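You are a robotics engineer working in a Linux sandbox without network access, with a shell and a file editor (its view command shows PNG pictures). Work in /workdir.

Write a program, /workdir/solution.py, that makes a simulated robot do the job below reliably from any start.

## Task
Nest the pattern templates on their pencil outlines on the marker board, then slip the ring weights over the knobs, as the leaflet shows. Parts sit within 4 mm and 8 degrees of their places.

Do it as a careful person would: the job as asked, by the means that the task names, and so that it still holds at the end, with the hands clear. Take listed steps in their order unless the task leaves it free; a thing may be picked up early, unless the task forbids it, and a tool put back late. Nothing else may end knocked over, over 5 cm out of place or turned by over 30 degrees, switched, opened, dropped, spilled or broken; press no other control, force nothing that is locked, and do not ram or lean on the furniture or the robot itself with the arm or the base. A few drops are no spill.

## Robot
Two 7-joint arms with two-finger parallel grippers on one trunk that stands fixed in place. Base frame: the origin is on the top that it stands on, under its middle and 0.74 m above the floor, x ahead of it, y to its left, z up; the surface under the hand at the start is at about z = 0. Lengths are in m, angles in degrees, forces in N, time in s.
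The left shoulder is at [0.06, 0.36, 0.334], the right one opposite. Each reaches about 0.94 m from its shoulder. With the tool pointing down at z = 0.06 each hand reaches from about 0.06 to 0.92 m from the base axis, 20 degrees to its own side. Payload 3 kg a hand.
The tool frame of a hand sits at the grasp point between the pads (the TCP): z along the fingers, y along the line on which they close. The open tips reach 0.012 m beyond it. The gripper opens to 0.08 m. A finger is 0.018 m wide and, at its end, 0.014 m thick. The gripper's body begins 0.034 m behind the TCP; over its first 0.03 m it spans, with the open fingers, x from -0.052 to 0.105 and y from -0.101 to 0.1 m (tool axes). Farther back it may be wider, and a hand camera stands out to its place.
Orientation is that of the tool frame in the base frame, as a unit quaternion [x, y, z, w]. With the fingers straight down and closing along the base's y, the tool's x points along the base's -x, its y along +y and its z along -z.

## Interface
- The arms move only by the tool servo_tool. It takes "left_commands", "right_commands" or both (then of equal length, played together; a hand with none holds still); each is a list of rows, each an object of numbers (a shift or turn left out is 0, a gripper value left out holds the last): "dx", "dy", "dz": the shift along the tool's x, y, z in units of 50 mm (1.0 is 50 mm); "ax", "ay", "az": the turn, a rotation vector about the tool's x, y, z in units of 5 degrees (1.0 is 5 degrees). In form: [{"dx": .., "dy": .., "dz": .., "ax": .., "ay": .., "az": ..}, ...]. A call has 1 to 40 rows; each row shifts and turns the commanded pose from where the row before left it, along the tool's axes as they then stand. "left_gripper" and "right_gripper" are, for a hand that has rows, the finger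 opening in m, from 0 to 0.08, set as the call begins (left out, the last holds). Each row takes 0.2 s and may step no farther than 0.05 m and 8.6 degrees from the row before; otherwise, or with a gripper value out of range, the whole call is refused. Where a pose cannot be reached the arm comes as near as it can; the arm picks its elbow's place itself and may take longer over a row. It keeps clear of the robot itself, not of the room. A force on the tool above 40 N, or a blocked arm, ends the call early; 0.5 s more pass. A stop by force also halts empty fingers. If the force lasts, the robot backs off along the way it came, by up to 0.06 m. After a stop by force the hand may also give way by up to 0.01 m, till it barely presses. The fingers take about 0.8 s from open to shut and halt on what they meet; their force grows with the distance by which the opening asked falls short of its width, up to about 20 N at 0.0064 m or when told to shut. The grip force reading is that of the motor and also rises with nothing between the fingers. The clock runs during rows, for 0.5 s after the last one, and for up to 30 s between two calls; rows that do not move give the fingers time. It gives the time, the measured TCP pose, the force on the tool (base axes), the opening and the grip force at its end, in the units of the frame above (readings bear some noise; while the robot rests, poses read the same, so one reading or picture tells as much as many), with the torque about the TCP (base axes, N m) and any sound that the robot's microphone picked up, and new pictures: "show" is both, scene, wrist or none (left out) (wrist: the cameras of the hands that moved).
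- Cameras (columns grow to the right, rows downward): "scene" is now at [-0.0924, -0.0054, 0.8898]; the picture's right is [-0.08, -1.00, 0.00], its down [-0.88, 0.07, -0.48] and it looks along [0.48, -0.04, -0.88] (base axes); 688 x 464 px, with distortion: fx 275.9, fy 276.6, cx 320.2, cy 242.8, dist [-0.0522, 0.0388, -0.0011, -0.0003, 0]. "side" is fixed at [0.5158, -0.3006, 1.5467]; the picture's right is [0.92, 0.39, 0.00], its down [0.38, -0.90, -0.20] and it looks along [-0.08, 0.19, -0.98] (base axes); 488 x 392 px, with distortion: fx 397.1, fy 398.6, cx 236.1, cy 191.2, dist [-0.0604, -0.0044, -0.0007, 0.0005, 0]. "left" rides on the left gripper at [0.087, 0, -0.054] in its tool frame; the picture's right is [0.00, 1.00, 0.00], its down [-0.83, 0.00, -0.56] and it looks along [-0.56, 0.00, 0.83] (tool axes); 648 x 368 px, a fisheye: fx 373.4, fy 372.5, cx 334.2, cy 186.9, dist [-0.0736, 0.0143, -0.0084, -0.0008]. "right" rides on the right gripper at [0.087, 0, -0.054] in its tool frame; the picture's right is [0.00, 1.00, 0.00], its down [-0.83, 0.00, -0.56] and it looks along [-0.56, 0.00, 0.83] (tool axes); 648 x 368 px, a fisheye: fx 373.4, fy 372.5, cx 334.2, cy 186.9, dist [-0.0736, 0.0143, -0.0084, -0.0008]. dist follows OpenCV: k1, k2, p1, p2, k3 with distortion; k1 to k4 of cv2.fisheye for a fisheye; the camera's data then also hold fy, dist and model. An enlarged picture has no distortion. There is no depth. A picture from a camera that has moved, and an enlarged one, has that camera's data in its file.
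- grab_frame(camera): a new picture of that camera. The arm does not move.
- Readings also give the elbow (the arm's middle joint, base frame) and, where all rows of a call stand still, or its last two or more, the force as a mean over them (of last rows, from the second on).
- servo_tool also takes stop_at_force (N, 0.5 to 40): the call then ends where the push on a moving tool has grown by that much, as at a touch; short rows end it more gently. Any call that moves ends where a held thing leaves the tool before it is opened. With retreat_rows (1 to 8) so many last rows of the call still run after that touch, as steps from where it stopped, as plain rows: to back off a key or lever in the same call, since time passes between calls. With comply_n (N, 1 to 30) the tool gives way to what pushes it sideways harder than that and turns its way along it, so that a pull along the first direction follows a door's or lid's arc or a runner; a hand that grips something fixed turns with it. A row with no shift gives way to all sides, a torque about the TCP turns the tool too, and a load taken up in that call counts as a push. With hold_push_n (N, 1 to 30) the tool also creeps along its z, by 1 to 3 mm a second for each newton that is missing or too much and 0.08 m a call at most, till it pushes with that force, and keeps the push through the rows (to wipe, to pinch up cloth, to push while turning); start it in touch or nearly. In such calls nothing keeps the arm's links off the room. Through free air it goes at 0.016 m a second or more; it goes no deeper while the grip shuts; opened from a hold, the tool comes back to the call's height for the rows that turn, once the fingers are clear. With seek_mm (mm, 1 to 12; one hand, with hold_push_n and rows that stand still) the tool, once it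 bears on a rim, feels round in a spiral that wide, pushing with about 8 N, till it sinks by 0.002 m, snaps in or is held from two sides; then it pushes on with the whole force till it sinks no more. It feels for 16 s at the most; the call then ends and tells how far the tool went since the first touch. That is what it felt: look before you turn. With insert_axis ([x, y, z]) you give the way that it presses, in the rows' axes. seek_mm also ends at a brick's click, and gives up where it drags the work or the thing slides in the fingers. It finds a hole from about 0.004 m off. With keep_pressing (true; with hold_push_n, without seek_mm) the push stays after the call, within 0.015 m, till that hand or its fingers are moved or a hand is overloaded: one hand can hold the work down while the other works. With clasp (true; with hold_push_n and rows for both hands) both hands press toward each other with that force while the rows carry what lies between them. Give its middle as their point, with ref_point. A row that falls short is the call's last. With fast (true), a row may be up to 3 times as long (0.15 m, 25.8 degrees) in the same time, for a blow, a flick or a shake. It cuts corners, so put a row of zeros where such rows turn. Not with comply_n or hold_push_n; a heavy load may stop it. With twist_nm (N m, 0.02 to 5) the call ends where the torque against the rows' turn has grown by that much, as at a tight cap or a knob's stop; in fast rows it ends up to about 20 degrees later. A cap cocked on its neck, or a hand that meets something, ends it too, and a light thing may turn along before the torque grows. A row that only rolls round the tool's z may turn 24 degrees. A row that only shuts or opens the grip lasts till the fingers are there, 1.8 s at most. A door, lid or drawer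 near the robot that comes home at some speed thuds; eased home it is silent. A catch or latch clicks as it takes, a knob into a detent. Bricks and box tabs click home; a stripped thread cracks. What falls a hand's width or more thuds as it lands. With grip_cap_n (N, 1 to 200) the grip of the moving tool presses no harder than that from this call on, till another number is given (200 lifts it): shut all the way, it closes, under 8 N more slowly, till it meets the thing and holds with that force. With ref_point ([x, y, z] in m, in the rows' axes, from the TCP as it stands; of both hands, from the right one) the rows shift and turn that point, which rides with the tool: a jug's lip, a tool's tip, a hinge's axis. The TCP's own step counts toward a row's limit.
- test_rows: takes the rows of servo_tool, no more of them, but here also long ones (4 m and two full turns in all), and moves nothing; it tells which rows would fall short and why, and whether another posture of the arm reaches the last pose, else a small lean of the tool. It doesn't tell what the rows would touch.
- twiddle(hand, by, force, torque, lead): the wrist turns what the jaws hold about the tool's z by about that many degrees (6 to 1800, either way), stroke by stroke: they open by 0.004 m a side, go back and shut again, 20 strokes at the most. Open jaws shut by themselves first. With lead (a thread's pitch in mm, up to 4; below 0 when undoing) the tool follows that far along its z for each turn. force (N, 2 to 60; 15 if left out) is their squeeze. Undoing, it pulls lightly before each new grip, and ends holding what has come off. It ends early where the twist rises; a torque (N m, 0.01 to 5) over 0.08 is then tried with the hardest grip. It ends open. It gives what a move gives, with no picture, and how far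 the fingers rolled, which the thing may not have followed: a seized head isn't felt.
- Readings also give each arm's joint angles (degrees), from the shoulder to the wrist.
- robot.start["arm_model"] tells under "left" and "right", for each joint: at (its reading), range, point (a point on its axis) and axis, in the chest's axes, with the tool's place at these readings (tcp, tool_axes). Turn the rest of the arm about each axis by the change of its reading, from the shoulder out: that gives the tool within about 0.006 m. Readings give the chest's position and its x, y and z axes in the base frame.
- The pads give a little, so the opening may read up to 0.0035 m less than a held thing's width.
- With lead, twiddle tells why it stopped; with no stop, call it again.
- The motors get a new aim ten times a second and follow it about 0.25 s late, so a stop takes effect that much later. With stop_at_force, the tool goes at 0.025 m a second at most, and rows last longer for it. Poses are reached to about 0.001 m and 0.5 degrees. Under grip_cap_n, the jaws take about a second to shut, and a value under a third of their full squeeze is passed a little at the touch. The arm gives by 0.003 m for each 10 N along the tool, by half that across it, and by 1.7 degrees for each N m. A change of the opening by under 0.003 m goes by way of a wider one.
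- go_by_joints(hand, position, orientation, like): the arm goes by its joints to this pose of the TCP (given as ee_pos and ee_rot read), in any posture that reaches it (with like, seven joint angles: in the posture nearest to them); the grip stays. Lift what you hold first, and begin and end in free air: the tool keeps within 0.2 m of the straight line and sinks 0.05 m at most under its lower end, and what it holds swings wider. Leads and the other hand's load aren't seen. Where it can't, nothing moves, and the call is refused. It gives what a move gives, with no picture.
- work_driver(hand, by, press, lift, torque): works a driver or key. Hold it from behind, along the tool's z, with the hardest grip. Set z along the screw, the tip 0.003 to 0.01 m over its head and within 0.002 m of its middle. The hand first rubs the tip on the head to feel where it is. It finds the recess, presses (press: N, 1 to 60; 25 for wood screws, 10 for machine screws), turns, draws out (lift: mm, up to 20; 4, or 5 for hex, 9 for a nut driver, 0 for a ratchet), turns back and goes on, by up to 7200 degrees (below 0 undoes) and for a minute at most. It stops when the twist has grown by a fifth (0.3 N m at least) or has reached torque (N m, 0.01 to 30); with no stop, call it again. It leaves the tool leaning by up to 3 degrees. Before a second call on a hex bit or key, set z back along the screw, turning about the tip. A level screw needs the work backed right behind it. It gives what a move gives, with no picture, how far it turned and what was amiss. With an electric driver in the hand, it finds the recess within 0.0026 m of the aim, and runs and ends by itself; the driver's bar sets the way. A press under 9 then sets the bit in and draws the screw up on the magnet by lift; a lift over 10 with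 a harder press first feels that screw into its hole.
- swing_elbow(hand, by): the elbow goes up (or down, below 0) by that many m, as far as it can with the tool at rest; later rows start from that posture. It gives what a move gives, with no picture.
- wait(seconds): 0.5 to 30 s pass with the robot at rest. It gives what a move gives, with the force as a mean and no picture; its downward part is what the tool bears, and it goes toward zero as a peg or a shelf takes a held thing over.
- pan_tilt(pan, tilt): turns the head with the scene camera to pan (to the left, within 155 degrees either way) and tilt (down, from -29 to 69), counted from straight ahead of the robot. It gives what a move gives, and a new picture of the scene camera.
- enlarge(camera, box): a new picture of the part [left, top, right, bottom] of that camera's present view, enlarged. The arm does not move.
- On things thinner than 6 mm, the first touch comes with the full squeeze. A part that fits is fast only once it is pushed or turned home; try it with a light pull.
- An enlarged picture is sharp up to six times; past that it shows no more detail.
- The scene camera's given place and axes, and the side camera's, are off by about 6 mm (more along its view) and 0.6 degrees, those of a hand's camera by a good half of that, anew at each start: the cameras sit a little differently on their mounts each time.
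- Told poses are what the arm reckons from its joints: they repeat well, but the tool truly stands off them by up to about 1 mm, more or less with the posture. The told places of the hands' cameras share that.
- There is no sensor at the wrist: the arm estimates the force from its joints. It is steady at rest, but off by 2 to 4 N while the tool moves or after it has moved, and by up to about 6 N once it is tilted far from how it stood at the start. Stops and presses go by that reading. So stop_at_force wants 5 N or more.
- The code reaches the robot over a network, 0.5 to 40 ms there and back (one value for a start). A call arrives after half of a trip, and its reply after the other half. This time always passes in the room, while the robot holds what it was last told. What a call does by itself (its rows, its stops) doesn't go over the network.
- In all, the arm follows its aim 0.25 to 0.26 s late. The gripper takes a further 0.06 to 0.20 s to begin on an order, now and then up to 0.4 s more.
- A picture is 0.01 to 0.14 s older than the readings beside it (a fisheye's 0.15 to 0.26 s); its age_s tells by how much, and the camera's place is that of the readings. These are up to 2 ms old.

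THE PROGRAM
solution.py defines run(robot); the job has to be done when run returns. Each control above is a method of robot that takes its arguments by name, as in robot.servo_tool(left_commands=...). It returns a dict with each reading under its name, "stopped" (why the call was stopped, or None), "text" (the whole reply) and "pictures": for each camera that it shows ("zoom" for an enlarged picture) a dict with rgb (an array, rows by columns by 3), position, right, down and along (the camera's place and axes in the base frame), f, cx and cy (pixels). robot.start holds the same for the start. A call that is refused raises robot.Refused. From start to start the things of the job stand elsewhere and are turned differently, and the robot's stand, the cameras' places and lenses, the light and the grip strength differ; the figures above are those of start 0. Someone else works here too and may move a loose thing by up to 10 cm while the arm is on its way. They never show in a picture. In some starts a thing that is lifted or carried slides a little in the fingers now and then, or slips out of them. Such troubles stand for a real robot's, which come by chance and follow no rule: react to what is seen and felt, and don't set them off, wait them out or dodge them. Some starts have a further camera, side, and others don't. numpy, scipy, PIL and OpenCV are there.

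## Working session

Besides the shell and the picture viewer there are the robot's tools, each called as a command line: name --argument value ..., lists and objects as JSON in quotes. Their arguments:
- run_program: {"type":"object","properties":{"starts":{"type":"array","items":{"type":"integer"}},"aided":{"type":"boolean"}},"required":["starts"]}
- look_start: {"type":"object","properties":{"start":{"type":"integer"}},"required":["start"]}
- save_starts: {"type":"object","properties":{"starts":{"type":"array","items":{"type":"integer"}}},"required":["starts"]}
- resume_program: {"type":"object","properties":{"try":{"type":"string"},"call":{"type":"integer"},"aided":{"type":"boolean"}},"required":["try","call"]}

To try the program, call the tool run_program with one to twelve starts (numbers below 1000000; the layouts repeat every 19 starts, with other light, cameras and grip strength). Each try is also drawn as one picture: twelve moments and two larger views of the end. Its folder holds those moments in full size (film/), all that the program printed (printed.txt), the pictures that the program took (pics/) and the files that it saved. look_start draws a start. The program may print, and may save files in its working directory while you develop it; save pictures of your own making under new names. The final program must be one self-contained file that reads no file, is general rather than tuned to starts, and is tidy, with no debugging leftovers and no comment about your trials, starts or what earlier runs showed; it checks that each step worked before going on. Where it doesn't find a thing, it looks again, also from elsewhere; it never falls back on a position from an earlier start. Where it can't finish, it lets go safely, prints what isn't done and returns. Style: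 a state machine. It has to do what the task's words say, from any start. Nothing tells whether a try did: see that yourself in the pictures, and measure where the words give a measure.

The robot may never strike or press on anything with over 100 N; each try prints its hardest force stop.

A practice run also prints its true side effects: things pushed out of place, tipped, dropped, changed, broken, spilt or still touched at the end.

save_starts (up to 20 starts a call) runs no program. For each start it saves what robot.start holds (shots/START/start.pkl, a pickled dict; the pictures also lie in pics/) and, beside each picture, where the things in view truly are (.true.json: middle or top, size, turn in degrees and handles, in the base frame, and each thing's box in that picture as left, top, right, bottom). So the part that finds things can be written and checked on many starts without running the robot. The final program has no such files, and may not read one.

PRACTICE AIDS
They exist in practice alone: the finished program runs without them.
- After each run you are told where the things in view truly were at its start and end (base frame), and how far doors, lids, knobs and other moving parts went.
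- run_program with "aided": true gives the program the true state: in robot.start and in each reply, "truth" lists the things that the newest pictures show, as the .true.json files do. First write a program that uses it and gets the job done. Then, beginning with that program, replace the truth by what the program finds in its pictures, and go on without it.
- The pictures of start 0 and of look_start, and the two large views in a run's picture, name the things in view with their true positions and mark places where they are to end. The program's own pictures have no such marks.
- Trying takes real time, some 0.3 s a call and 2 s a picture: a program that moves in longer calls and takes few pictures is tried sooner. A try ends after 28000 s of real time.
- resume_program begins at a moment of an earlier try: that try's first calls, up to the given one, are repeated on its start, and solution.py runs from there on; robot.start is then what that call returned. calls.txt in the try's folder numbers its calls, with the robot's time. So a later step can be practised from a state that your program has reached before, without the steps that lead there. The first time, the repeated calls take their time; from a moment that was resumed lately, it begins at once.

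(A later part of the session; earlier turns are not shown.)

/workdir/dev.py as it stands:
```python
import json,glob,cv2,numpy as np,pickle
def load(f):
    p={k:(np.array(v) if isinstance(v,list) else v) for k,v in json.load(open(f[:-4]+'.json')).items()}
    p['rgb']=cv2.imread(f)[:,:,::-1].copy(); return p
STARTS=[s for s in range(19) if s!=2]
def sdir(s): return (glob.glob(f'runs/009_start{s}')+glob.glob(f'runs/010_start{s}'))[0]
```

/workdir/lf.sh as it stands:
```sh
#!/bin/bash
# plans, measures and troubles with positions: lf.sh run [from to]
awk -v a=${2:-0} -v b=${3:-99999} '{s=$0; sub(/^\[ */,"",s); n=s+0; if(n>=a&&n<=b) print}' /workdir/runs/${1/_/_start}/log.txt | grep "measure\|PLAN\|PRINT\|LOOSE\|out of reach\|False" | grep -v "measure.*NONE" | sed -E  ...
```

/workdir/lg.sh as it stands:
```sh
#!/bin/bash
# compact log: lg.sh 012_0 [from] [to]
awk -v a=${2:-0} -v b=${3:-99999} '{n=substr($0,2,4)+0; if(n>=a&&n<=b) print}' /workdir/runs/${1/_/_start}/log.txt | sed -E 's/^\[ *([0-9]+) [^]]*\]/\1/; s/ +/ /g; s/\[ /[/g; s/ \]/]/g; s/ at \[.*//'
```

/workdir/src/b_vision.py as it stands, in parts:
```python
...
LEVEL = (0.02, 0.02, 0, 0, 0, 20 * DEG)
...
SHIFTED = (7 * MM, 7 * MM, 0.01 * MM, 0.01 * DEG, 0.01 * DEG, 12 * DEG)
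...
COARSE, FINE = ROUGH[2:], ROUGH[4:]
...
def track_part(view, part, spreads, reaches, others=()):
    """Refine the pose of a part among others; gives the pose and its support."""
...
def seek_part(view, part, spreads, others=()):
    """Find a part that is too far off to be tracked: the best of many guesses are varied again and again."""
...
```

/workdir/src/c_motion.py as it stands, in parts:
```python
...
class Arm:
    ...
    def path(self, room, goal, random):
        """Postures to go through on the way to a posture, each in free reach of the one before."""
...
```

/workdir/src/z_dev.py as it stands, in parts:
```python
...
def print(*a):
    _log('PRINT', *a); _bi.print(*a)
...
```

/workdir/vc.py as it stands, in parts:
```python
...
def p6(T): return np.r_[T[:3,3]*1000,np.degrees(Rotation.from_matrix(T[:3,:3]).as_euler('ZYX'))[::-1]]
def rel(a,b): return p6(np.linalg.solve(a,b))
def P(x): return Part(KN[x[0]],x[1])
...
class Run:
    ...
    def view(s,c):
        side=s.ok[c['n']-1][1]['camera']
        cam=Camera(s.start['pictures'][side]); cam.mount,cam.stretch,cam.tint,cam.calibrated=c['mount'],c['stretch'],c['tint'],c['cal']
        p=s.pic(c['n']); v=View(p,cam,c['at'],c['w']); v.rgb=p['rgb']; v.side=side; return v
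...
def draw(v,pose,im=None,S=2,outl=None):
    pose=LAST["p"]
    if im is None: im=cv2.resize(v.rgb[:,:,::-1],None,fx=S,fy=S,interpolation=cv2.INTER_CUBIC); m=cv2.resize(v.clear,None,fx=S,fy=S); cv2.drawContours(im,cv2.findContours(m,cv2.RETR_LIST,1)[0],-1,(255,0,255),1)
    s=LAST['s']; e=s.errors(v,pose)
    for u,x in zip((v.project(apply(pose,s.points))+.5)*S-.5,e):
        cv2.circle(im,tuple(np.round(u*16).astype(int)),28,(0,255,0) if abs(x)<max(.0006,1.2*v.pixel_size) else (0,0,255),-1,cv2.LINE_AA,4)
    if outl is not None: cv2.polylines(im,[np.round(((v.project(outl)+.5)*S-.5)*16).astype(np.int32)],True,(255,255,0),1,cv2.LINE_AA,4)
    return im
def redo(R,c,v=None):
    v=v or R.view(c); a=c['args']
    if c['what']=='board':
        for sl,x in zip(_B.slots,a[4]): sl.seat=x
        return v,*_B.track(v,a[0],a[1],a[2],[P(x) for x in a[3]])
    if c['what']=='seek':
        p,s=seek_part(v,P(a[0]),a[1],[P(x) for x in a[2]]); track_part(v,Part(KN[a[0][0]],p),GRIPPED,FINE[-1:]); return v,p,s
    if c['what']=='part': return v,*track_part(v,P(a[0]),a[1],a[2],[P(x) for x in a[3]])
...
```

```bash
cd /workdir && python3 vc.py 026_20003 367 728 732 736; ./lg.sh 026_20003 | awk '{s=$0; sub(/^\[ */,"",s); n=s+0; if(n>=360&&n<=400) print}' | cut -c1-190 | head -60
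```

```text
367 board 0.82 493 499 [370.54 -86.49  -0.04  -0.06  -0.06 -89.2 ]
367 part 0.61 74 74 [461.29 -33.91   8.6   -0.06  -0.06 -89.29]
728 part 1.0 21 21 [474.89 -20.58   8.8    0.     0.   -89.29]
732 seek 0.98 70 70 [461.57 -34.09   8.8    0.01  -0.01 -89.29]
736 part 1.0 80 80 [462.44 -33.85   8.8    0.     0.   -89.42]
362 load v362 sup 1.00 d [0.02 -0.2 -0.06] [0.01 0.01 -0.05]
362 board v362 sup 0.90 d [0.19 -0.03 -0.07] [-0.17 -0.08 -0.]
362 LOAD vs goal [-0.1 -0.12 1.04] [0.06 -0.16 0.32] misfit 0.62 w 12.9 F -0.1
363 SETTLE True 3 [-0.25 0.15 1.] [-0.03 -0.09 -0.23] h 0.6
363 RELEASE
367 board v367 sup 0.82 d [-0.15 0. -0.04] [-0.06 -0.06 0.01]
367 SEAT placket [0.61] face -1.00 False
367 PRINT RELEASE: the placket does not sit in its place
367 RECOVER
369 SURVEY
370 go left [396.27 290. 439.27] [1. -25. 7. 126. 6. 100. 7.] dq 0.2
377 board v377 sup 0.90 d [0.63 -0.73 -0.38] [-0.09 0.05 -0.07]
377 board [369.8 -86.85 0.] [0. 0. -89.27] leaflet [534. -83. 0.] [0. 0. 0.] table [742. 524.] 2
377 FIND_PARTS
381 recognise v381 tan [469. 15.] 0.63 ('pocket flap', '[470.5 -51. 3.] [0. 0. 90.]')
381 SEEK v381 sup 0.53 d [-11.37 0. -0.01] [0. 0. 0.01]
381 SEEK v381 sup 0.68 d [11.52 1.11 1.02] [-14.63 3.24 0.9]
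381 measure v381 pocket flap [0.34, 0.55] face -1.00 NONE
383 recognise v383 tan [469. -60.] 0.64 ('pocket flap', '[467.5 -60. 3.] [0. 0. -90.]')
383 SEEK v383 sup 0.48 d [-0.14 -0. -0.] [-0. 0. 0.]
383 SEEK v383 sup 0.73 d [0.65 2.37 -3.74] [-13.72 1.57 0.44]
383 measure v383 pocket flap [0.61, 0.5] face -1.00 NONE
385 recognise v385 tan [471.5 -97.5] 0.64 ('pocket flap', '[470. -51. 3.] [0. 0. 90.]')
385 SEEK v385 sup 0.53 d [8.66 -0. -0.] [0. 0.01 -0.01]
385 SEEK v385 sup 0.69 d [8.91 0.92 1.63] [-14.72 1.66 0.43]
385 measure v385 pocket flap [0.3, 0.57] face -1.00 NONE
387 recognise v387 tan [461.5 52.5] 0.64 ('pocket flap', '[467.5 -0. 3.] [0. 0. -90.]')
387 SEEK v387 sup 0.49 d [-3.44 -0.01 0.] [-0. 0.01 0.]
387 SEEK v387 sup 0.66 d [-2.3 0.44 3.5] [-14.61 -8.96 -2.82]
387 measure v387 pocket flap [0.64, 0.41] face -1.00 NONE
389 recognise v389 tan [471.5 -22.5] 0.65 ('pocket flap', '[470. -51. 3.] [0. 0. 90.]')
389 SEEK v389 sup 0.54 d [8.28 -0. 0.] [0.01 0.01 -0.]
389 SEEK v389 sup 0.74 d [-2.52 -7.8 5.93] [-35.47 2.11 0.5]
389 measure v389 pocket flap [0.34, 0.56] face -1.00 NONE
393 recognise v393 tan [471.5 -85.] 0.64 ('pocket flap', '[467. -52. 3.] [0. 0. -90.]')
393 SEEK v393 sup 0.49 d [-3.46 0. -0.] [0. -0. 0.]
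393 SEEK v393 sup 0.67 d [0.61 3.03 -5.58] [-11.9 1.83 0.68]
393 measure v393 pocket flap [0.62, 0.42] face -1.00 NONE
395 recognise v395 tan [319. -230.] 0.47 ('placket', '[319. -221. 3.] [0. 0. 180.]')
395 SEEK v395 sup 0.40 d [-8.04 -0.01 -0.] [-0. 0. 0.01]
395 SEEK v395 sup 0.75 d [-8.34 8.78 -10.7] [37.15 11.23 -5.1]
395 measure v395 placket [0.42, 0.38] face -1.00 NONE
397 recognise v397 tan [479. -220.] 0.45 ('placket', '[479. -151. 3.] [0. 0. 90.]')
397 SEEK v397 sup 0.46 d [-0. -0. -0.] [-0. 0.01 -0.]
397 SEEK v397 sup 0.56 d [1.64 1.38 2.75] [8.12 -8.12 2.98]
397 measure v397 placket [0.47, 0.43] face -1.00 NONE
397 LOOSE 5 ['ring', 'ring', 'ring', 'ring', 'ring']
397 EXAMINE
397 CHOOSE
397 INSPECT
398 go left [383.99 -107.32 228.88] [55. 28. -0. 92. 0. 90. 0.] dq 1.3
```

View /tmp/a.png

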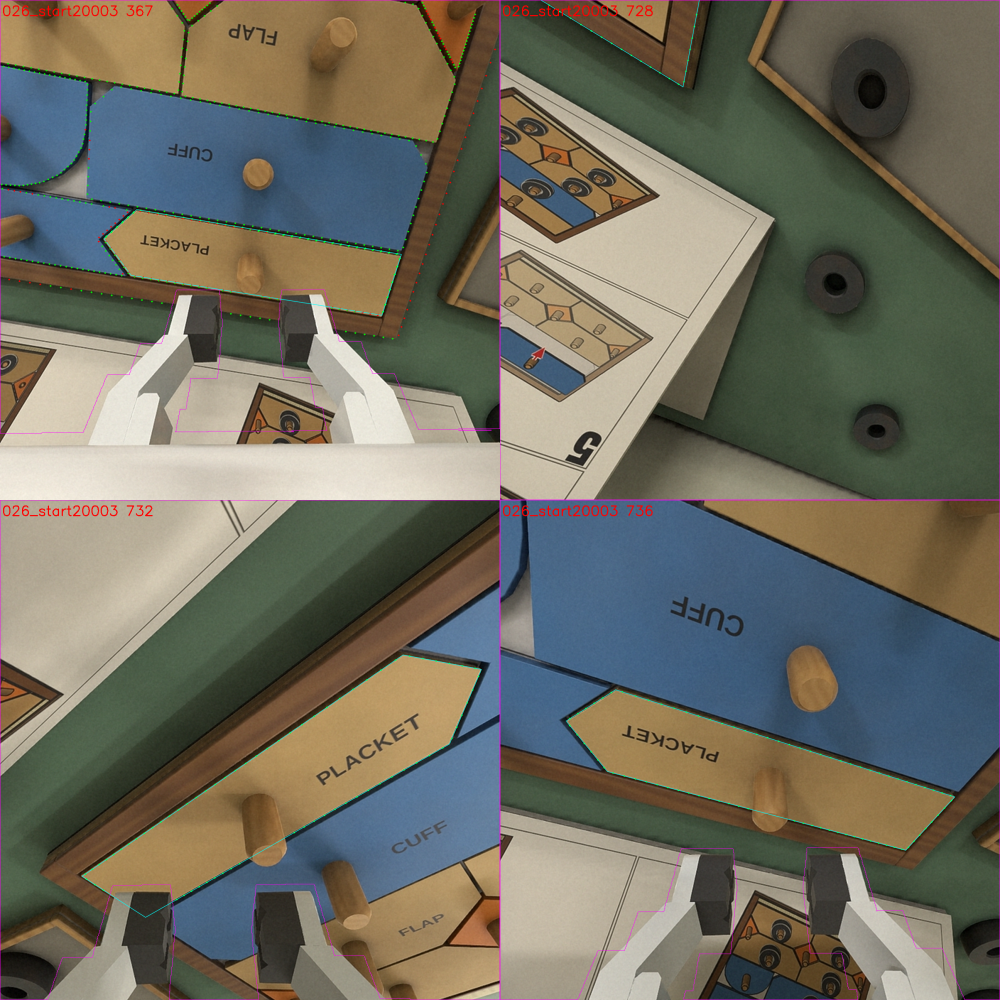

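```bash
cd /workdir && cat > /tmp/q.py <<'E'
import sys; sys.path.insert(0,'/workdir')
from vc import *
R=Run('026_20003')
for c in R.cases:
    if c['n']==367 and c['what']=='part':
        v,p,sup=redo(R,c); print(sup,p6(p),p6(c['args'][0][1]))
        im=draw(v,p,S=4)
        h,w=im.shape[:2]
        cv2.imwrite('/tmp/a.png',im[int(h*.38):int(h*.68),int(w*.17):int(w*.85)])
E
python3 /tmp/q.py; grep -n "^def \|^class \|^    def \|^[A-Z_, ]* = " src/b_vision.py
```

```text
0.6081081081081081 [461.29 -33.91   8.6   -0.06  -0.06 -89.29] [461.83 -34.2    8.6   -0.06  -0.06 -89.2 ]
3:CAMERA_ON_TOOL = make_pose(rot(1, -34.2 * DEG) @ rot(2, 90 * DEG), (0.087, 0, -0.054))
4:HALF_TURN = make_pose(rot(2, np.pi))
5:MAT_WARMTH, MAT_GREENNESS = -0.07, 0.22
8:def finger_boxes(width):
18:class Camera:
21:    def __init__(self, picture):
28:    def box_around(self, points):
42:    def wide_box(self):
48:class View:
51:    def __init__(self, picture, camera, tool_position, finger_width):
73:    def pose(self):
76:    def local(self, points):
80:    def project(self, points):
84:    def blank(self, mask, points):
89:    def sample(self, points, ignore=()):
98:    def onto_level(self, point, z):
104:def likeness(colour, layers):
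122:class TopView:
125:    def __init__(self, views, middle, half, cell, plane=np.eye(4), ignore=()):
132:    def colour(self, colour):
146:    def inside(self, outline):
150:    def disc(self, diameter):
153:    def blobs(self, mask, least_width):
159:    def match(self, outline, yaws, bands, allowed=True):
179:def solve(residuals, spreads, scale, guess=0.0):
192:class Sighting:
198:    def __add__(self, other):
202:    def errors(self, view, pose):
205:    def support(self, view, pose):
211:class Scan:
213:    BLUR = 2.0
215:    def __init__(self, view, pose, points, normals, reach, ignore):
229:    def contrast(self, darkening):
235:    def sighting(self, response, least, plates):
252:def inward(profiles, samples=6):
257:def behind(view, points, plates):
268:def edge_points(view, pose, outline):
275:def sight_rim(view, pose, outline, height, colour, reach, plates=(), ignore=()):
283:def sight_part(view, pose, part, reach, plates, ignore):
305:class Pencil:
308:    def __init__(self):
319:    def sight(self, view, pose, reach, plates, ignore):
329:def track(view, start, sight, spreads, reaches):
341:LEVEL = (0.02, 0.02, 0, 0, 0, 20 * DEG)
342:NEARLY_LEVEL = (0.02, 0.02, 0.01, 0.4 * DEG, 0.4 * DEG, 20 * DEG)
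343:STEADY = (2 * MM, 2 * MM, 0.4 * MM, 0.2 * DEG, 0.2 * DEG, 2 * DEG)
344:SHIFTED = (7 * MM, 7 * MM, 0.01 * MM, 0.01 * DEG, 0.01 * DEG, 12 * DEG)
345:PROPPED = (6 * MM, 6 * MM, 5 * MM, 14 * DEG, 14 * DEG, 12 * DEG)
346:GRIPPED = (0.6 * MM, 0.15 * MM, 0.2 * MM, 0.1 * DEG, 0.2 * DEG, 2 * DEG)
347:SLID = (3 * MM, 0.3 * MM, 4 * MM, 0.2 * DEG, 12 * DEG, 20 * DEG)
348:ROUGH = millimetres(18, 12, 8, 5, 3, 2, 1.2)
349:COARSE, FINE = ROUGH[2:], ROUGH[4:]
352:def best_of(results):
356:def pivot_of(view, part, spreads):
362:def track_part(view, part, spreads, reaches, others=()):
368:    def sight(pose, reach):
377:def face_share(view, part, others=()):
388:def seek_part(view, part, spreads, others=()):
411:class Board:
414:    def __init__(self):
417:    def outline(self, scale=1.0):
420:    def parts(self, pose):
423:    def target(self, slot):
439:    def sight(self, view, pose, reach, others):
451:    def track(self, view, pose, spreads, reaches, others=()):
454:    def track_frame(self, view, guess):
460:    def seek(self, view, guesses):
469:    def calibrate(self, views, poses):
486:def find_table(top):
496:def find_board(top, on_table, begun):
506:def find_leaflet(views, top, table, free):
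520:def find_trays(views, top, free):
540:def recognise(view, kinds, middle, radius, others=()):
```

View /tmp/a.png

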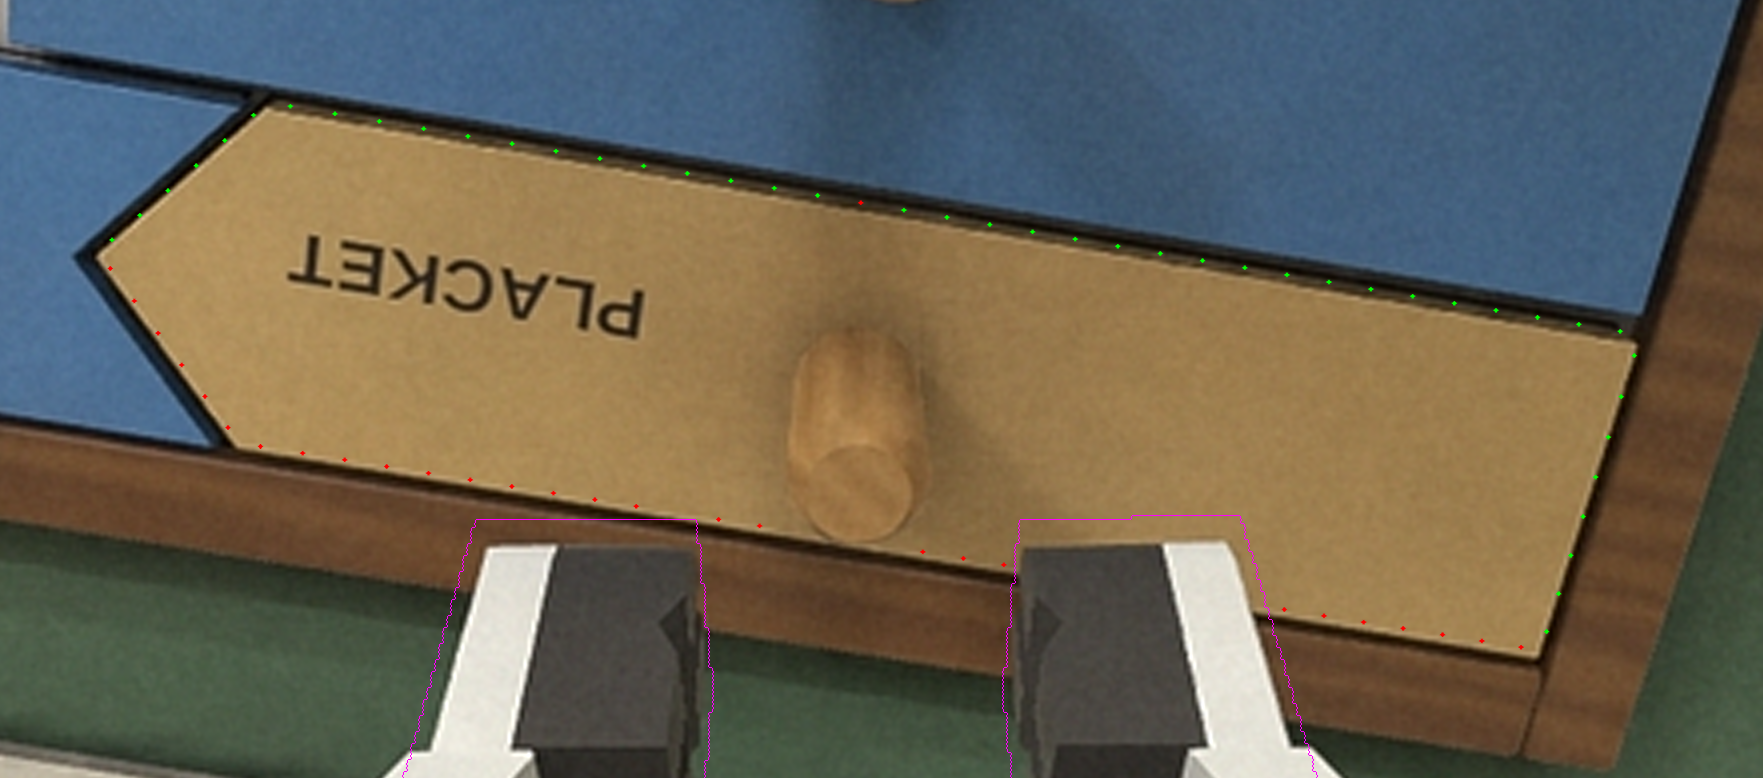

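```bash
cd /workdir && sed -n 48,120p src/b_vision.py; sed -n 176,485p src/b_vision.py; sed -n 538,561p src/b_vision.py
```

```text
class View:
    """An enlarged picture of a hand camera, as layers of warmth, greenness and brightness."""

    def __init__(self, picture, camera, tool_position, finger_width):
        self.camera = camera
        axes = Rotation.from_matrix(np.c_[picture["right"], picture["down"], picture["along"]]).as_matrix()
        self.tool = make_pose(axes @ CAMERA_ON_TOOL[:3, :3].T, tool_position)
        self.focal, self.centre = picture["f"], np.array([picture["cx"], picture["cy"]])
        middle = (np.array(picture["rgb"].shape[1::-1]) / 2 - self.centre) / self.focal
        self.depth = self.pose[2, 3] / max(-axes[2] @ (*middle, 1), 0.3)
        self.pixel_size = self.depth / self.focal
        red, green, blue = cv2.split(np.log(cv2.GaussianBlur(picture["rgb"].astype(np.float32), (0, 0), 0.7) + 3))
        self.layers = cv2.merge([red - blue, green - (red + blue) / 2, (red + green + blue) / 3])
        if camera.tint is None:
            mat = self.layers[(self.layers[..., 1] > 0.13) & (np.abs(self.layers[..., 0]) < 0.3)]
            if len(mat) < 0.03 * red.size:
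                raise Trouble("the table is not in view")
            camera.tint = np.median(mat, 0)[:2] - (MAT_WARMTH, MAT_GREENNESS)
        self.layers[..., :2] -= camera.tint
        self.clear = np.ones(red.shape, np.uint8)
        margin = (0.4 * MM if camera.calibrated else 8 * MM) * np.array([-1, 1])
        for box in finger_boxes(finger_width):
            self.blank(self.clear, apply(self.tool, np.array(list(product(*(np.sort(box) + margin))))))

    @property
    def pose(self):
        return self.tool @ CAMERA_ON_TOOL @ self.camera.mount

    def local(self, points):
        pose = self.pose
        return (points - pose[:3, 3]) @ pose[:3, :3] * (*self.camera.stretch, 1)

    def project(self, points):
        local = self.local(points)
        return local[..., :2] / np.maximum(local[..., 2:], 5 * MM) * self.focal + self.centre

    def blank(self, mask, points):
        """Clear the part of a mask that a convex body covers."""
        if (self.local(points)[:, 2] > 5 * MM).all():
            cv2.fillConvexPoly(mask, cv2.convexHull(np.round(self.project(points)).astype(np.int32)), 0)

    def sample(self, points, ignore=()):
        """The layers at a grid of points, and which points are in view and not on an ignored body."""
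        mask = self.clear.copy()
        for body in ignore:
            self.blank(mask, body)
        pixels = self.project(points).astype(np.float32)
        return (cv2.remap(self.layers, pixels, None, cv2.INTER_LINEAR, borderMode=cv2.BORDER_REPLICATE),
                cv2.remap(mask, pixels, None, cv2.INTER_NEAREST) > 0)

    def onto_level(self, point, z):
        """The point at this height that the camera sees in line with the given one."""
        eye = self.pose[:3, 3]
        return eye + (point - eye) * (z - eye[2]) / (point[2] - eye[2])


def likeness(colour, layers):
    """How much each sample looks like a colour, from 0 to 1."""
    warmth, greenness = layers[..., 0], layers[..., 1]
    if colour == "blue":
        return ramp(warmth, -0.22, -0.42)
    if colour == "tan":
        return ramp(warmth, 0.25, 0.4) * ramp(warmth, 1.0, 0.85)
    if colour == "orange":
        return ramp(warmth, 0.68, 0.92)
    if colour == "wood":
        return ramp(warmth, 0.15, 0.35)
    if colour == "not green":
        return 1 - likeness("green", layers)
    if colour == "green":
        return ramp(greenness, 0.09, 0.15) * ramp(np.abs(warmth - MAT_WARMTH), 0.28, 0.18)
    return ramp(greenness, 0.16, 0.1) * ramp(np.abs(warmth), 0.38, 0.26)

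        return best


def solve(residuals, spreads, scale, guess=0.0):
    """Robust least squares for a change whose terms are expected to stay within their spreads."""
    change, spreads = np.zeros(len(spreads)) + guess, np.maximum(spreads, 1e-7)
    for _ in range(4):
        error = residuals(change)
        slopes = np.stack([residuals(change + step) - error for step in np.eye(len(change)) * 1e-6], 1) / 1e-6
        weights = 1 / (1 + (error / scale) ** 2) ** 2 / max(scale, 0.8 * MM) ** 2
        change -= np.linalg.solve(slopes.T * weights @ slopes + np.diag(spreads ** -2.0),
                                  slopes.T @ (weights * error) + change / spreads ** 2)
    return change


@dataclass
class Sighting:
    """Points of a model, each seen in a plane through the camera, and how many were looked for."""
    points: np.ndarray
    planes: np.ndarray
    sought: int

    def __add__(self, other):
        return Sighting(np.vstack([self.points, other.points]), np.vstack([self.planes, other.planes]),
                        self.sought + other.sought)

    def errors(self, view, pose):
        return np.sum(view.local(apply(pose, self.points)) * self.planes, 1)

    def support(self, view, pose):
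        """The share of the points in view that were seen where this pose puts them."""
        tolerance = max(0.6 * MM, 1.2 * view.pixel_size)
        return np.sum(np.abs(self.errors(view, pose)) < tolerance) / max(self.sought, 16)


class Scan:
    """Profiles of a view across the edges of a model."""
    BLUR = 2.0

    def __init__(self, view, pose, points, normals, reach, ignore):
        self.view, self.points, self.reach = view, points, reach
        self.step = np.clip(view.pixel_size / 2, 0.12 * MM, 0.5 * MM)
        count = round((reach + 3 * MM) / self.step)
        self.offsets = np.arange(-count, count + 1) * self.step
        self.world, self.across = apply(pose, points), normals @ pose[:3, :2].T
        self.along = np.cross(pose[:3, 2], self.across)
        lines = self.world[:, None] + self.offsets[:, None] * self.across[:, None]
        strips = np.vstack([lines + shift * self.along[:, None] for shift in (-0.6 * MM, 0, 0.6 * MM)])
        layers, seen = view.sample(strips, ignore)
        self.layers, self.seen = np.mean(np.split(layers, 3), 0), np.all(np.split(seen, 3), 0)
        self.smooth = gaussian_filter1d(self.layers, self.BLUR, axis=1)
        self.slope = gaussian_filter1d(self.layers, self.BLUR, axis=1, order=1) * 3.5 * self.BLUR

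    def contrast(self, darkening):
        """The strength of the edge at each sample; a step to a darker shade counts only where asked."""
        warmth, greenness, shade = np.moveaxis(self.slope, -1, 0)
        shade = shade * (np.reshape(darkening, (-1, 1)) | (shade > 0))
        return np.sqrt(warmth ** 2 + 2 * greenness ** 2 + 0.5 * shade ** 2)

    def sighting(self, response, least, plates):
        """Take each profile's strongest peak of the response, the nearer the better."""
        rows = np.arange(len(response))
        wanted = self.seen[:, np.abs(self.offsets) < MM].all(1)
        wanted &= self.view.local(self.world)[:, 2] < 1.6 * self.view.depth
        wanted[wanted] = ~behind(self.view, self.world[wanted], plates)
        peaks = (response >= np.roll(response, 1, 1)) & (response >= np.roll(response, -1, 1)) & self.seen
        merit = response * peaks * np.maximum(1 - (self.offsets / self.reach) ** 2, 0) * (response > least)
        best = np.clip(np.argmax(merit, 1), 1, len(self.offsets) - 2)
        before, top, after = (response[rows, best + i] for i in (-1, 0, 1))
        offset = self.offsets[best] + self.step * (after - before) / np.maximum(4 * top - 2 * (before + after), 1e-6)
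        found = self.world + offset[:, None] * self.across
        planes = unit(np.cross(self.view.local(found), self.view.local(found + self.along * MM)))
        good = wanted & (merit[rows, best] > 0)
        return Sighting(self.points[good], planes[good], int(wanted.sum()))


def inward(profiles, samples=6):
    """For each sample of the profiles, the value that lies so many samples farther in."""
    return np.roll(profiles, samples, 1)


def behind(view, points, plates):
    """Which points the camera cannot see for one of these level plates."""
    eye, hidden = view.pose[:3, 3], np.zeros(len(points), bool)
    for plate in plates:
        share = (plate[:, 2].mean() - points[:, 2]) / (eye[2] - points[:, 2])
        crossing = (points + share[:, None] * (eye - points))[:, :2]
        near = (share > 0) & (np.abs(crossing - plate[:, :2].mean(0)) < np.ptp(plate[:, :2], axis=0)).all(1)
        hidden[near] |= distance_outside(plate[:, :2], crossing[near]) < 0.6 * MM
    return hidden


def edge_points(view, pose, outline):
    """Points along an outline, the normals there, and how wide a wall of unit height looks from the camera."""
    points, normals = border_points(outline, np.clip(np.ptp(outline) / 36, MM, 6 * MM))
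    eye = np.linalg.solve(pose, view.pose)[:3, 3]
    return points, normals, np.sum((eye[:2] - points) * normals, 1) / eye[2]


def sight_rim(view, pose, outline, height, colour, reach, plates=(), ignore=()):
    """Find the silhouette of a frame or tray: the foot of the walls in view, the top of the others."""
    points, normals, walls = edge_points(view, pose, outline)
    scan = Scan(view, pose, np.c_[points, height * (walls < 0)], normals, reach, ignore)
    like = likeness(colour, scan.smooth)
    return scan.sighting(scan.contrast(walls < 0) * inward(like) * (1 - 0.6 * inward(like, -6)), 0.07, plates)


def sight_part(view, pose, part, reach, plates, ignore):
    """Find a part's edges: its shade darkens where its top face ends, its hue changes at its silhouette."""
    kind = part.kind
    points, normals, walls = edge_points(view, pose @ part.pose, kind.outline)
    top, rim = (Scan(view, pose, apply(part.pose, np.c_[points, kind.thickness * up]), normals @ part.pose[:2, :2].T,
                     reach, ignore) for up in (np.ones(len(points)), walls < 0))
    within = (top.offsets < -MM) & top.seen & (likeness(kind.colour, top.smooth) > 0.5)
    if not within.any():
        return top.sighting(0.0 * within, 1, plates)
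    paint = np.median(top.smooth[within], 0)
    spread = np.array([0.2, 0.03, 0]) * abs(paint[0]) + (0.12, 0.07, 0.8 if kind.colour == "orange" else 0.5)
    face = ramp(np.linalg.norm((top.smooth - paint) / spread, axis=-1), 1.3, 0.7)
    top_hue, rim_hue = (ramp(np.linalg.norm(((scan.smooth - paint) / spread)[..., :2], axis=-1), 1.5, 0.7)
                        for scan in (top, rim))
    if kind.colour == "black":
        rim_hue = np.maximum(rim_hue, ramp(rim.smooth[..., 2] - paint[2], 0.4, 0.1))
    wide_wall = ramp(walls * kind.thickness / top.step, 3, 8)[:, None]
    response = (np.maximum(-top.slope[..., 2], 0) * (1 - wide_wall * (1 - inward(top_hue, -4)))
                + 0.7 * rim.contrast(False) * inward(rim_hue) * (1 - 0.5 * inward(rim_hue, -6)))
    return top.sighting(response * np.minimum(inward(face), inward(face, round(2.5 * MM / top.step))), 0.04, plates)


class Pencil:
    """The pencil outlines: points on them, and how far the next line runs beside each."""

    def __init__(self):
        outlines = [Part(slot.kind, slot.pose).plate(0)[:, :2] for slot in leaflet_slots() if slot.kind is not RING]
        rows = []
        for outline in outlines:
            points, normals = border_points(outline, 5 * MM)
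            gap = np.min([distance_outside(other, points) for other in outlines if other is not outline], 0)
            plain = ((gap < 3 * MM) | (gap > 5 * MM)) & (distance_outside(BOARD_INSIDE, points) < -8 * MM)
            rows.append(np.c_[points, normals, gap][plain])
        rows = np.vstack(rows)
        self.points, self.normals, self.gaps = at_height(rows[:, :2], PAPER_Z), rows[:, 2:4], rows[:, 4]

    def sight(self, view, pose, reach, plates, ignore):
        scan = Scan(view, pose, self.points, self.normals, reach, ignore)
        blur = 2.0
        dark = np.maximum(gaussian_filter1d(scan.layers[..., 2], blur, axis=1, order=2), 0) * 3 * blur ** 2
        dark *= likeness("white", scan.layers)
        beside = np.array([np.interp(scan.offsets + gap * (gap < 3 * MM), scan.offsets, row)
                           for row, gap in zip(dark, self.gaps)])
        return scan.sighting(np.sqrt(dark * beside), 0.04, plates)


def track(view, start, sight, spreads, reaches):
    """Refine a pose by its edges, sought within shrinking reaches; gives the pose and its support."""
    change = np.zeros(6)
    for reach in reaches:
        sighting = sight(start @ nudge(change), reach)
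        if len(sighting.points) < 6:
            return start, 0.0
        change = solve(lambda c: sighting.errors(view, start @ nudge(c)), spreads, reach / 2.5, change)
    return start @ nudge(change), sighting.support(view, start @ nudge(change))


# How far a pose may be from its guess, along and about its x, y and z; and the reaches to seek its edges in.
LEVEL = (0.02, 0.02, 0, 0, 0, 20 * DEG)
NEARLY_LEVEL = (0.02, 0.02, 0.01, 0.4 * DEG, 0.4 * DEG, 20 * DEG)
STEADY = (2 * MM, 2 * MM, 0.4 * MM, 0.2 * DEG, 0.2 * DEG, 2 * DEG)
SHIFTED = (7 * MM, 7 * MM, 0.01 * MM, 0.01 * DEG, 0.01 * DEG, 12 * DEG)
PROPPED = (6 * MM, 6 * MM, 5 * MM, 14 * DEG, 14 * DEG, 12 * DEG)
GRIPPED = (0.6 * MM, 0.15 * MM, 0.2 * MM, 0.1 * DEG, 0.2 * DEG, 2 * DEG)
SLID = (3 * MM, 0.3 * MM, 4 * MM, 0.2 * DEG, 12 * DEG, 20 * DEG)
ROUGH = millimetres(18, 12, 8, 5, 3, 2, 1.2)
COARSE, FINE = ROUGH[2:], ROUGH[4:]


def best_of(results):
    return max(results, key=lambda result: result[1])


def pivot_of(view, part, spreads):
    """The frame on a part that the spreads are taken in; if it is held, y runs from finger to finger."""
    tool = np.linalg.solve(part.pose, view.tool)
    return flat_pose(0, 0, tool[2, 3], np.arctan2(-tool[0, 1], tool[1, 1])) if spreads in (GRIPPED, SLID) else np.eye(4)


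def track_part(view, part, spreads, reaches, others=()):
    """Refine the pose of a part among others; gives the pose and its support."""
    kind, pivot = part.kind, pivot_of(view, part, spreads)
    plates = [other.plate() for other in others if other.kind is not RING]
    handles, model = [other.handle() for other in others], Part(kind, np.linalg.inv(pivot))

    def sight(pose, reach):
        own = [] if kind is RING else [Part(kind, pose @ model.pose).handle()]
        return sight_part(view, pose, model, reach, plates, handles + own)

    spreads = np.array(spreads) * (1, 1, 1, 1, 1, kind is not RING)
    pose, support = track(view, part.pose @ pivot, sight, spreads, reaches)
    return pose @ model.pose, support


def face_share(view, part, others=()):
    """How much of what is in view of a part's top face has the part's colour."""
    kind = part.kind
    border = border_points(kind.outline, 4 * MM)[0]
    points = apply(part.pose, at_height(np.vstack([0.85 * border, 0.6 * border]), kind.thickness))
    own = [] if kind is RING else [part.handle()]
    layers, seen = view.sample(points[None], [other.handle() for other in others] + own)
    seen = seen[0] & ~behind(view, points, [other.plate() for other in others])
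    return np.sum(likeness(kind.colour, layers[0, seen]) > 0.3) / max(seen.sum(), 1)


def seek_part(view, part, spreads, others=()):
    """Find a part that is too far off to be tracked: the best of many guesses are varied again and again."""
    kind, pivot, random = part.kind, pivot_of(view, part, spreads), np.random.default_rng(0)
    points, normals = border_points(kind.outline[::1 + len(kind.outline) // 20], np.ptp(kind.outline) / 14)
    results = []
    for breadth in (0.4, 0.7, 1.0, 1.5):
        changes = random.normal(0, spreads, (1500, 6)) * breadth
        for band in millimetres(4, 3, 2.5, 2, 1.5, 1):
            poses = part.pose @ pivot @ nudge(changes) @ np.linalg.inv(pivot)
            hidden = (np.linalg.inv(poses) @ view.pose[:, 3])[:, :2] @ normals.T < np.sum(points * normals, 1)
            inner, seen = view.sample(apply(poses, at_height(points - band * normals, kind.thickness)))
            outer, also_seen = view.sample(apply(poses, at_height(points + band * normals, 0))
                                           + kind.thickness * hidden[..., None] * poses[:, None, :3, 2])
            edge = ramp(np.linalg.norm((inner - outer) * (1, 2, 0.5), axis=-1), 0.05, 0.25)
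            scores = np.where(seen & also_seen, likeness(kind.colour, inner) * edge, 0.4).mean(1)
            order = np.argsort(0.003 * np.sum((changes / spreads) ** 2, 1) - scores)
            scatter = np.minimum(0.6 * band / np.repeat([1, min(kind.radius, 0.04)], 3), np.array(spreads) / 2)
            changes = np.repeat(changes[order[:30]], 30, 0) + random.normal(0, scatter, (900, 6))
        pose, support = track_part(view, Part(kind, poses[order[0]]), spreads, FINE, others)
        results.append((pose, support - 0.03 * breadth))
    return best_of(results)


class Board:
    """The marker board, measured by its frame, its pencil outlines and the templates on them."""

    def __init__(self):
        self.pencil, self.slots, self.pose = Pencil(), leaflet_slots(), None

    def outline(self, scale=1.0):
        return apply(self.pose, at_height(BOARD_OUTSIDE * scale, 0))

    def parts(self, pose):
        return [Part(slot.kind, pose @ slot.seat) for slot in self.slots if slot.seat is not None]

    def target(self, slot):
        """Where to aim a slot's part: a ring round the knob as that stands, a template clear of its neighbours."""
        plates = [part for part in self.parts(np.eye(4)) if part.kind is not RING]
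        if slot.kind is RING:
            below = next((plate.pose for plate in plates if difference(plate.pose, slot.pose)[0] < 0.01), slot.pose)
            return flat_pose(*(below - slot.pose)[:2, 3]) @ slot.pose

        def merit(shift):
            own = Part(slot.kind, slot.pose).plate()[:, :2] + shift
            gaps = [1.5 * MM, -distance_outside(BOARD_INSIDE, own).max()]
            for other in (plate.plate()[:, :2] for plate in plates):
                gaps += [distance_outside(other, own).min(), distance_outside(own, other).min()]
            return min(gaps) - 0.3 * np.linalg.norm(shift)

        return flat_pose(*max(product(np.linspace(-1.2, 1.2, 9) * MM, repeat=2), key=merit)) @ slot.pose

    def sight(self, view, pose, reach, others):
        parts = self.parts(pose) + list(others)
        plates = [part.plate(z) for part in parts for z in (0.5 * MM, None)]
        handles = [part.handle() for part in parts]
        sighting = sight_rim(view, pose, BOARD_OUTSIDE, FRAME_Z, "not green", reach, plates, handles)
        if reach < 9 * MM:
            sighting += self.pencil.sight(view, pose, reach, plates, handles)
            for part in self.parts(np.eye(4)):
                if part.kind is not RING:
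                    sighting += sight_part(view, pose, part, reach, plates[len(plates) - 2 * len(others):], handles)
        return sighting

    def track(self, view, pose, spreads, reaches, others=()):
        return track(view, pose, lambda p, reach: self.sight(view, p, reach, others), spreads, reaches)

    def track_frame(self, view, guess):
        """The pose and support by the frame alone, the board lying the same way round as before."""
        guess = min((guess, guess @ HALF_TURN), key=lambda pose: difference(pose, self.pose)[1])
        return track(view, guess, lambda pose, reach: sight_rim(view, pose, BOARD_OUTSIDE, FRAME_Z, "not green", reach),
                     NEARLY_LEVEL, ROUGH)

    def seek(self, view, guesses):
        """The board's pose and its support, tracked from rough guesses and, if need be, from round about them."""
        best = (None, -1.0)
        for shift, guess in product([(0, 0), *circle(0.01, 6)], guesses):
            best = best_of([best, self.track(view, flat_pose(*shift) @ guess, NEARLY_LEVEL, ROUGH)])
            if best[1] > 0.7:
                break
        return best

    def calibrate(self, views, poses):
        """Fit a camera's mount so that all its views show one level board; gives its pose and the error."""
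        camera = views[0].camera
        sightings = [self.pencil.sight(view, pose, 1.2 * MM, (), ()) for view, pose in zip(views, poses)]
        board, mount, stretch = flat_pose(*poses[0][:2, 3], 0, yaw_of(poses[0])), camera.mount, camera.stretch

        def errors(change):
            camera.mount, camera.stretch = mount @ nudge(change), stretch * (1 + change[12:])
            return np.concatenate([s.errors(v, board @ nudge(change[6:12])) for v, s in zip(views, sightings)])

        for scale in millimetres(50, 1, 0.4):
            change = solve(errors, np.r_[[0.01] * 3, [DEG] * 3, LEVEL, 0.003, 0.003], scale)
            error = np.median(np.abs(errors(change)))
            board, mount, stretch = board @ nudge(change[6:12]), camera.mount, camera.stretch
        return board, error




def recognise(view, kinds, middle, radius, others=()):
    """The part of one of these kinds that best matches what lies near a point, with its score."""
    cell = 1.5 * MM if max(kind.radius for kind in kinds) > 0.04 else MM
    best = (0.0, None)
    for kind in kinds:
        top = TopView([view], middle, radius + kind.radius + 0.03, cell, flat_pose(0, 0, 3 * MM + kind.thickness))
        taken = np.zeros_like(top.seen)
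        for other in others:
            if other.kind.colour == kind.colour:
                taken |= top.inside(other.plate())
        like = top.colour(kind.colour)
        inside = np.where(top.seen, like * np.where(taken, 0.4, 1), 0.4).astype(np.float32)
        around = np.where(top.seen & ~taken, -like, -0.2).astype(np.float32)
        yaws = np.arange(0, 360 / kind.symmetry - 5, 6) * DEG
        near = np.linalg.norm(top.points - middle[:2], axis=-1) < radius
        bands = [(inside / 2, -0.1, 0), (inside / 2, -5 * MM, 0), (around, 2 * MM, 7 * MM)]
        score, pose = top.match(kind.outline, yaws, bands, near)
        if score > best[0]:
            best = (score, Part(kind, raised(pose, -kind.thickness)))
    return best
```

```bash
cd /workdir && cat > /tmp/q.py <<'E'
import sys; sys.path.insert(0,'/workdir')
from vc import *
import glob
for d in sorted(glob.glob('runs/02[56]_*')):
    R=Run(d); out=[]
    for c in R.cases:
        if c['what']=='part' and c['state'] in('RELEASE','INSPECT') and c['args'][-1]<(0.85 if c['args'][0][0]!='ring weight' else 0.6):
            v=R.view(c); a=c['args']; part=P(a[0]); oth=[P(x) for x in a[3]]
            p0,s0=track_part(v,part,LEVEL,FINE,oth)
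            p1,s1=track_part(v,part,LEVEL,FINE[-1:],oth)
            p2,s2=seek_part(v,part,SHIFTED,oth)
            print(d[5:],c['n'],c['state'],a[0][0],round(s0,2),round(s1,2),round(s2,2),rel(part.pose,p0)[[0,1,5]],rel(part.pose,p1)[[0,1,5]],rel(part.pose,p2)[[0,1,5]])
E
python3 /tmp/q.py
```

```text
025_start10016 270 RELEASE cuff 0.84 0.84 0.83 [-0.11 -0.21  0.  ] [-0.09 -0.2  -0.  ] [-0.11 -0.21  0.  ]
025_start5011 242 RELEASE vent gusset 0.83 0.79 0.82 [-0.16  0.02 -0.12] [-0.05 -0.17  0.3 ] [-0.14 -0.01 -0.06]
026_start20003 367 RELEASE placket 0.61 0.76 0.61 [-0.3  -0.54 -0.09] [ 0.07 -0.09  0.19] [-0.33 -0.39 -0.27]
026_start20003 542 INSPECT sleeve tab 0.84 0.82 0.83 [-0.13  0.03  0.02] [-0.14  0.03  0.03] [ 0.01  0.04 -0.  ]
026_start20003 667 INSPECT sleeve tab 0.84 0.81 0.83 [-0.05  0.02  0.03] [-0.07  0.02  0.04] [-0.06  0.02  0.03]
026_start20003 856 INSPECT sleeve tab 0.83 0.83 0.92 [-0.16 -0.04  0.1 ] [-0.18 -0.04  0.1 ] [ 0.34 -0.03  0.08]
026_start20004 200 RELEASE vent gusset 0.73 0.85 0.74 [ 0.89  0.89 -0.76] [ 0.19  0.14 -0.14] [ 0.85  0.88 -0.91]
```

```bash
cd /workdir && ./lf.sh 026_20004 | grep -v "^[0-9][0-9] measure" | head -60
```

```text
85 LOOSE 16 ['cuff', 'diam', 'plac', 'pock', 'pock', 'pock', 'pock', 'ring', 'ring', 'ring', 'ring', 'ring', 'slee', 'vent', 'vent', 'zip ']
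85 PLAN pocket flap right cost 0.7 lean 12 from [362.7 269.1 6.] to [357.4 74.3] slot [60. 46. 2. 90. 15. 45. 81.]
104 PLAN pocket flap left cost 1.2 lean 22 from [361.7 423.1 6.] to [220.1 85.0] slot [-7. 5. -4. 157. -0. 39. -1.]
110 measure v110 pocket flap [1.0, 0.4] face 1.0 c 1.0 at [361.8 422.1 6.] [0. 0. 90.3]
113 PRINT GRASP: the pocket flap is not in the fingers
128 measure v128 pocket flap [1.0, 0.4] face 1.0 c 1.0 at [364.8 422.8 6.] [-0. -0. 83.2]
134 LOOSE 15 ['cuff', 'diam', 'plac', 'pock', 'pock', 'pock', 'ring', 'ring', 'ring', 'ring', 'ring', 'slee', 'vent', 'vent', 'zip ']
138 PLAN pocket flap left cost 1.1 lean 22 from [364.8 422.8 6.] to [219.2 83.3] slot [-15. 5. 1. 158. 11. 39. 9.]
142 measure v142 pocket flap [1.0, 0.5] face 1.0 c 1.0 at [365.0 422.0 6.] [0. 0. 83.3]
156 PLAN vent gusset right cost 0.5 lean 0 from [628.1 -439.1 0.] to [412.9 39.9] slot [-8. 29. -0. 122. -0. 30. -10.]
162 measure v162 vent gusset [0.95, 0.0] face 1.0 c 0.9 at [628.1 -436.8 0.] [0. -0. -57.9]
179 PLAN vent gusset left cost 1.9 lean 12 from [300.5 -184.3 6.] to [159.1 59.9] slot [64. 30. 2. 123. -22. 18. -132.]
186 measure v186 vent gusset [0.93, 0.0] face 1.0 c 0.9 at [297.9 -184.9 6.] [-0. -0. 83.4]
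200 SEAT vent gusset [0.7] face -1.0 False
200 PRINT RELEASE: the vent gusset does not sit in its place
215 measure v215 vent gusset [0.92, 0.2] face 1.0 c 0.9 at [161.3 57.9 8.8] [-0. 0. 176.2]
221 LOOSE 13 ['cuff', 'diam', 'plac', 'pock', 'pock', 'ring', 'ring', 'ring', 'ring', 'ring', 'slee', 'vent', 'zip ']
221 PLAN vent gusset right cost 1.5 lean 22 from [161.3 57.9 8.8] to [578.0 -391.0] SPARE [46. 20. 26. 136. 1. 45. 25.]
226 measure v226 vent gusset [0.94, 0.0] face 1.0 c 0.9 at [159.3 58.3 8.8] [0. 0. 175.3]
239 PLAN vent gusset right cost 1.6 lean 22 from [578.0 -391.0 0.] to [160.3 58.5] slot [-7. 27. -1. 122. 24. 48. 34.]
245 measure v245 vent gusset [0.92, 0.0] face 1.0 c 0.9 at [578. -389.4 0.] [0. 0. 70.4]
261 PLAN diamond gusset right cost 5.8 lean 47 from [158.0 -244.5 0.] to [286.1 48.] slot [8. 3. 38. 168. 1. 56. 3.]
265 measure v265 diamond gusset [1.0] face 1.0 c 1.0 at [156.3 -245.4 -0.] [-0. 0. 53.1]
273 SETTLE False 0 [0.7 -0.0 4.8] [0.2 -0.4 -0.1] h 4.6
278 SETTLE False 0 [0.7 -0.4 5.0] [0.0 -0.4 -0.0] h 4.9
283 SETTLE False 0 [-0.4 -0.4 4.8] [0.2 0.0 -0.1] h 4.7
284 PRINT SET_DOWN: the diamond gusset does not go into its place
287 go_by_joints stopped (right hand): the held thing left the tool
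287 PRINT CARRY: the right arm  (stopped (right hand): the held thing left the tool
308 measure v308 diamond gusset [1.0] face 1.0 c 1.0 at [422.7 -126.5 13.] [-0. -0. 66.5]
308 LOOSE 12 ['cuff', 'diam', 'plac', 'pock', 'pock', 'ring', 'ring', 'ring', 'ring', 'ring', 'slee', 'zip ']
308 PLAN diamond gusset right cost 0.4 lean 0 from [422.7 -126.5 13.] to [560.4 -399.9] SPARE [33. 13. -0. 150. -0. 17. -4.]
312 measure v312 diamond gusset [1.0] face 1.0 c 1.0 at [420.4 -125.6 13.] [0. 0. 66.4]
323 PLAN diamond gusset right cost 0.6 lean 0 from [560.4 -399.9 0.] to [286.7 48.8] slot [-5. 21. 0. 136. -0. 23. -5.]
327 measure v327 diamond gusset [1.0] face 1.0 c 1.0 at [559.9 -399.7 -0.] [0. 0. 39.9]
342 PLAN pocket flap right cost 2.2 lean 32 from [275.7 268.7 6.] to [351.9 13.4] slot [58. 46. 7. 90. 30. 58. 54.]
346 measure v346 pocket flap [1.0, 0.4] face 1.0 c 1.0 at [274.6 268.8 6.] [-0. -0. 89.6]
361 PLAN pocket flap left cost 2.8 lean 40 from [274.9 422.6 6.] to [216.0 23.8] slot [2. 6. -21. 160. 10. 55. 1.]
367 PRINT APPROACH: the pocket flap is not where it was
381 measure v381 pocket flap [1.0, 0.4] face 1.0 c 1.0 at [314.5 351.4 6.] [0. -0. -92.2]
387 LOOSE 10 ['cuff', 'plac', 'pock', 'ring', 'ring', 'ring', 'ring', 'ring', 'slee', 'zip ']
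391 PLAN pocket flap left cost 2.0 lean 32 from [314.5 351.4 6.] to [215.5 22.3] slot [-2. 4. -0. 161. 11. 47. 6.]
395 measure v395 pocket flap [1.0, 0.4] face 1.0 c 1.0 at [314.3 350.7 6.] [-0. 0. -92.4]
411 PLAN zip guard right cost 4.3 lean 12 from [276.0 -533.9 -0.] to [189.2 -37.4] slot [59. 22. -87. 166. 57. 37. -11.]
418 measure v418 zip guard [1.0, 0.1] face 1.0 c 1.0 at [276.8 -534.6 -0.] [0. 0. -30.2]
434 PLAN cuff left cost 1.1 lean 12 from [369.7 -272. 6.] to [325.3 -46.9] slot [60. 46. 3. 91. 14. 42. 91.]
442 measure v442 cuff [1.0, 0.8] face 1.0 c 1.0 at [367.8 -271.7 6.] [-0. 0. -89.8]
447 go_by_joints stopped (left hand): the held thing left the tool
447 PRINT CARRY: the left arm  (stopped (left hand): the held thing left the tool
465 measure v465 cuff [0.77, 0.7] face 1.0 c 0.8 at [328.0 -221.7 9.7] [-0.7 2.6 -118.1]
469 LOOSE 8 ['cuff', 'plac', 'ring', 'ring', 'ring', 'ring', 'ring', 'slee']
473 PLAN cuff left cost 1.2 lean 12 from [328.0 -221.7 9.7] to [325.3 -46.5] slot [60. 36. 4. 108. 13. 33. 105.]
477 measure v477 cuff [0.68, 0.5] face 1.0 1.0 c 1.0 at [325.6 -222.2 9.3] [0.2 2.4 -117.4]
492 PLAN sleeve tab right cost 3.0 lean 12 from [422.4 -515.3 0.] to [197.3 -90.7] slot [-45. 10. 17. 154. -54. 17. -65.]
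498 measure v498 sleeve tab [0.97, 0.7] face 0.9 c 0.9 at [423.2 -514.9 0.] [0. -0. 178.6]
512 PLAN placket right cost 1.3 lean 12 from [458.8 -268.5 6.] to [327.4 -98.8] slot [28. 13. -13. 148. -12. 29. -34.]
516 measure v516 placket [1.0, 0.8] face 1.0 c 1.0 at [457.4 -267.1 6.] [-0. 0. -90.3]
535 PLAN ring weight left cost 0.4 lean 0 from [570.9 291.1 -0.] to [357.4 74.0] slot [8. 23. -0. 134. -0. 23. -42.]
541 measure v541 ring weight [0.9] face 1.0 c 0.9 at [570.2 288.8 -0.] [0. 0. 0.]
554 PLAN ring weight left cost 1.0 lean 12 from [435.4 322.4 6.] to [219.2 82.0] slot [10. 11. -4. 152. -0. 30. -4.]
```

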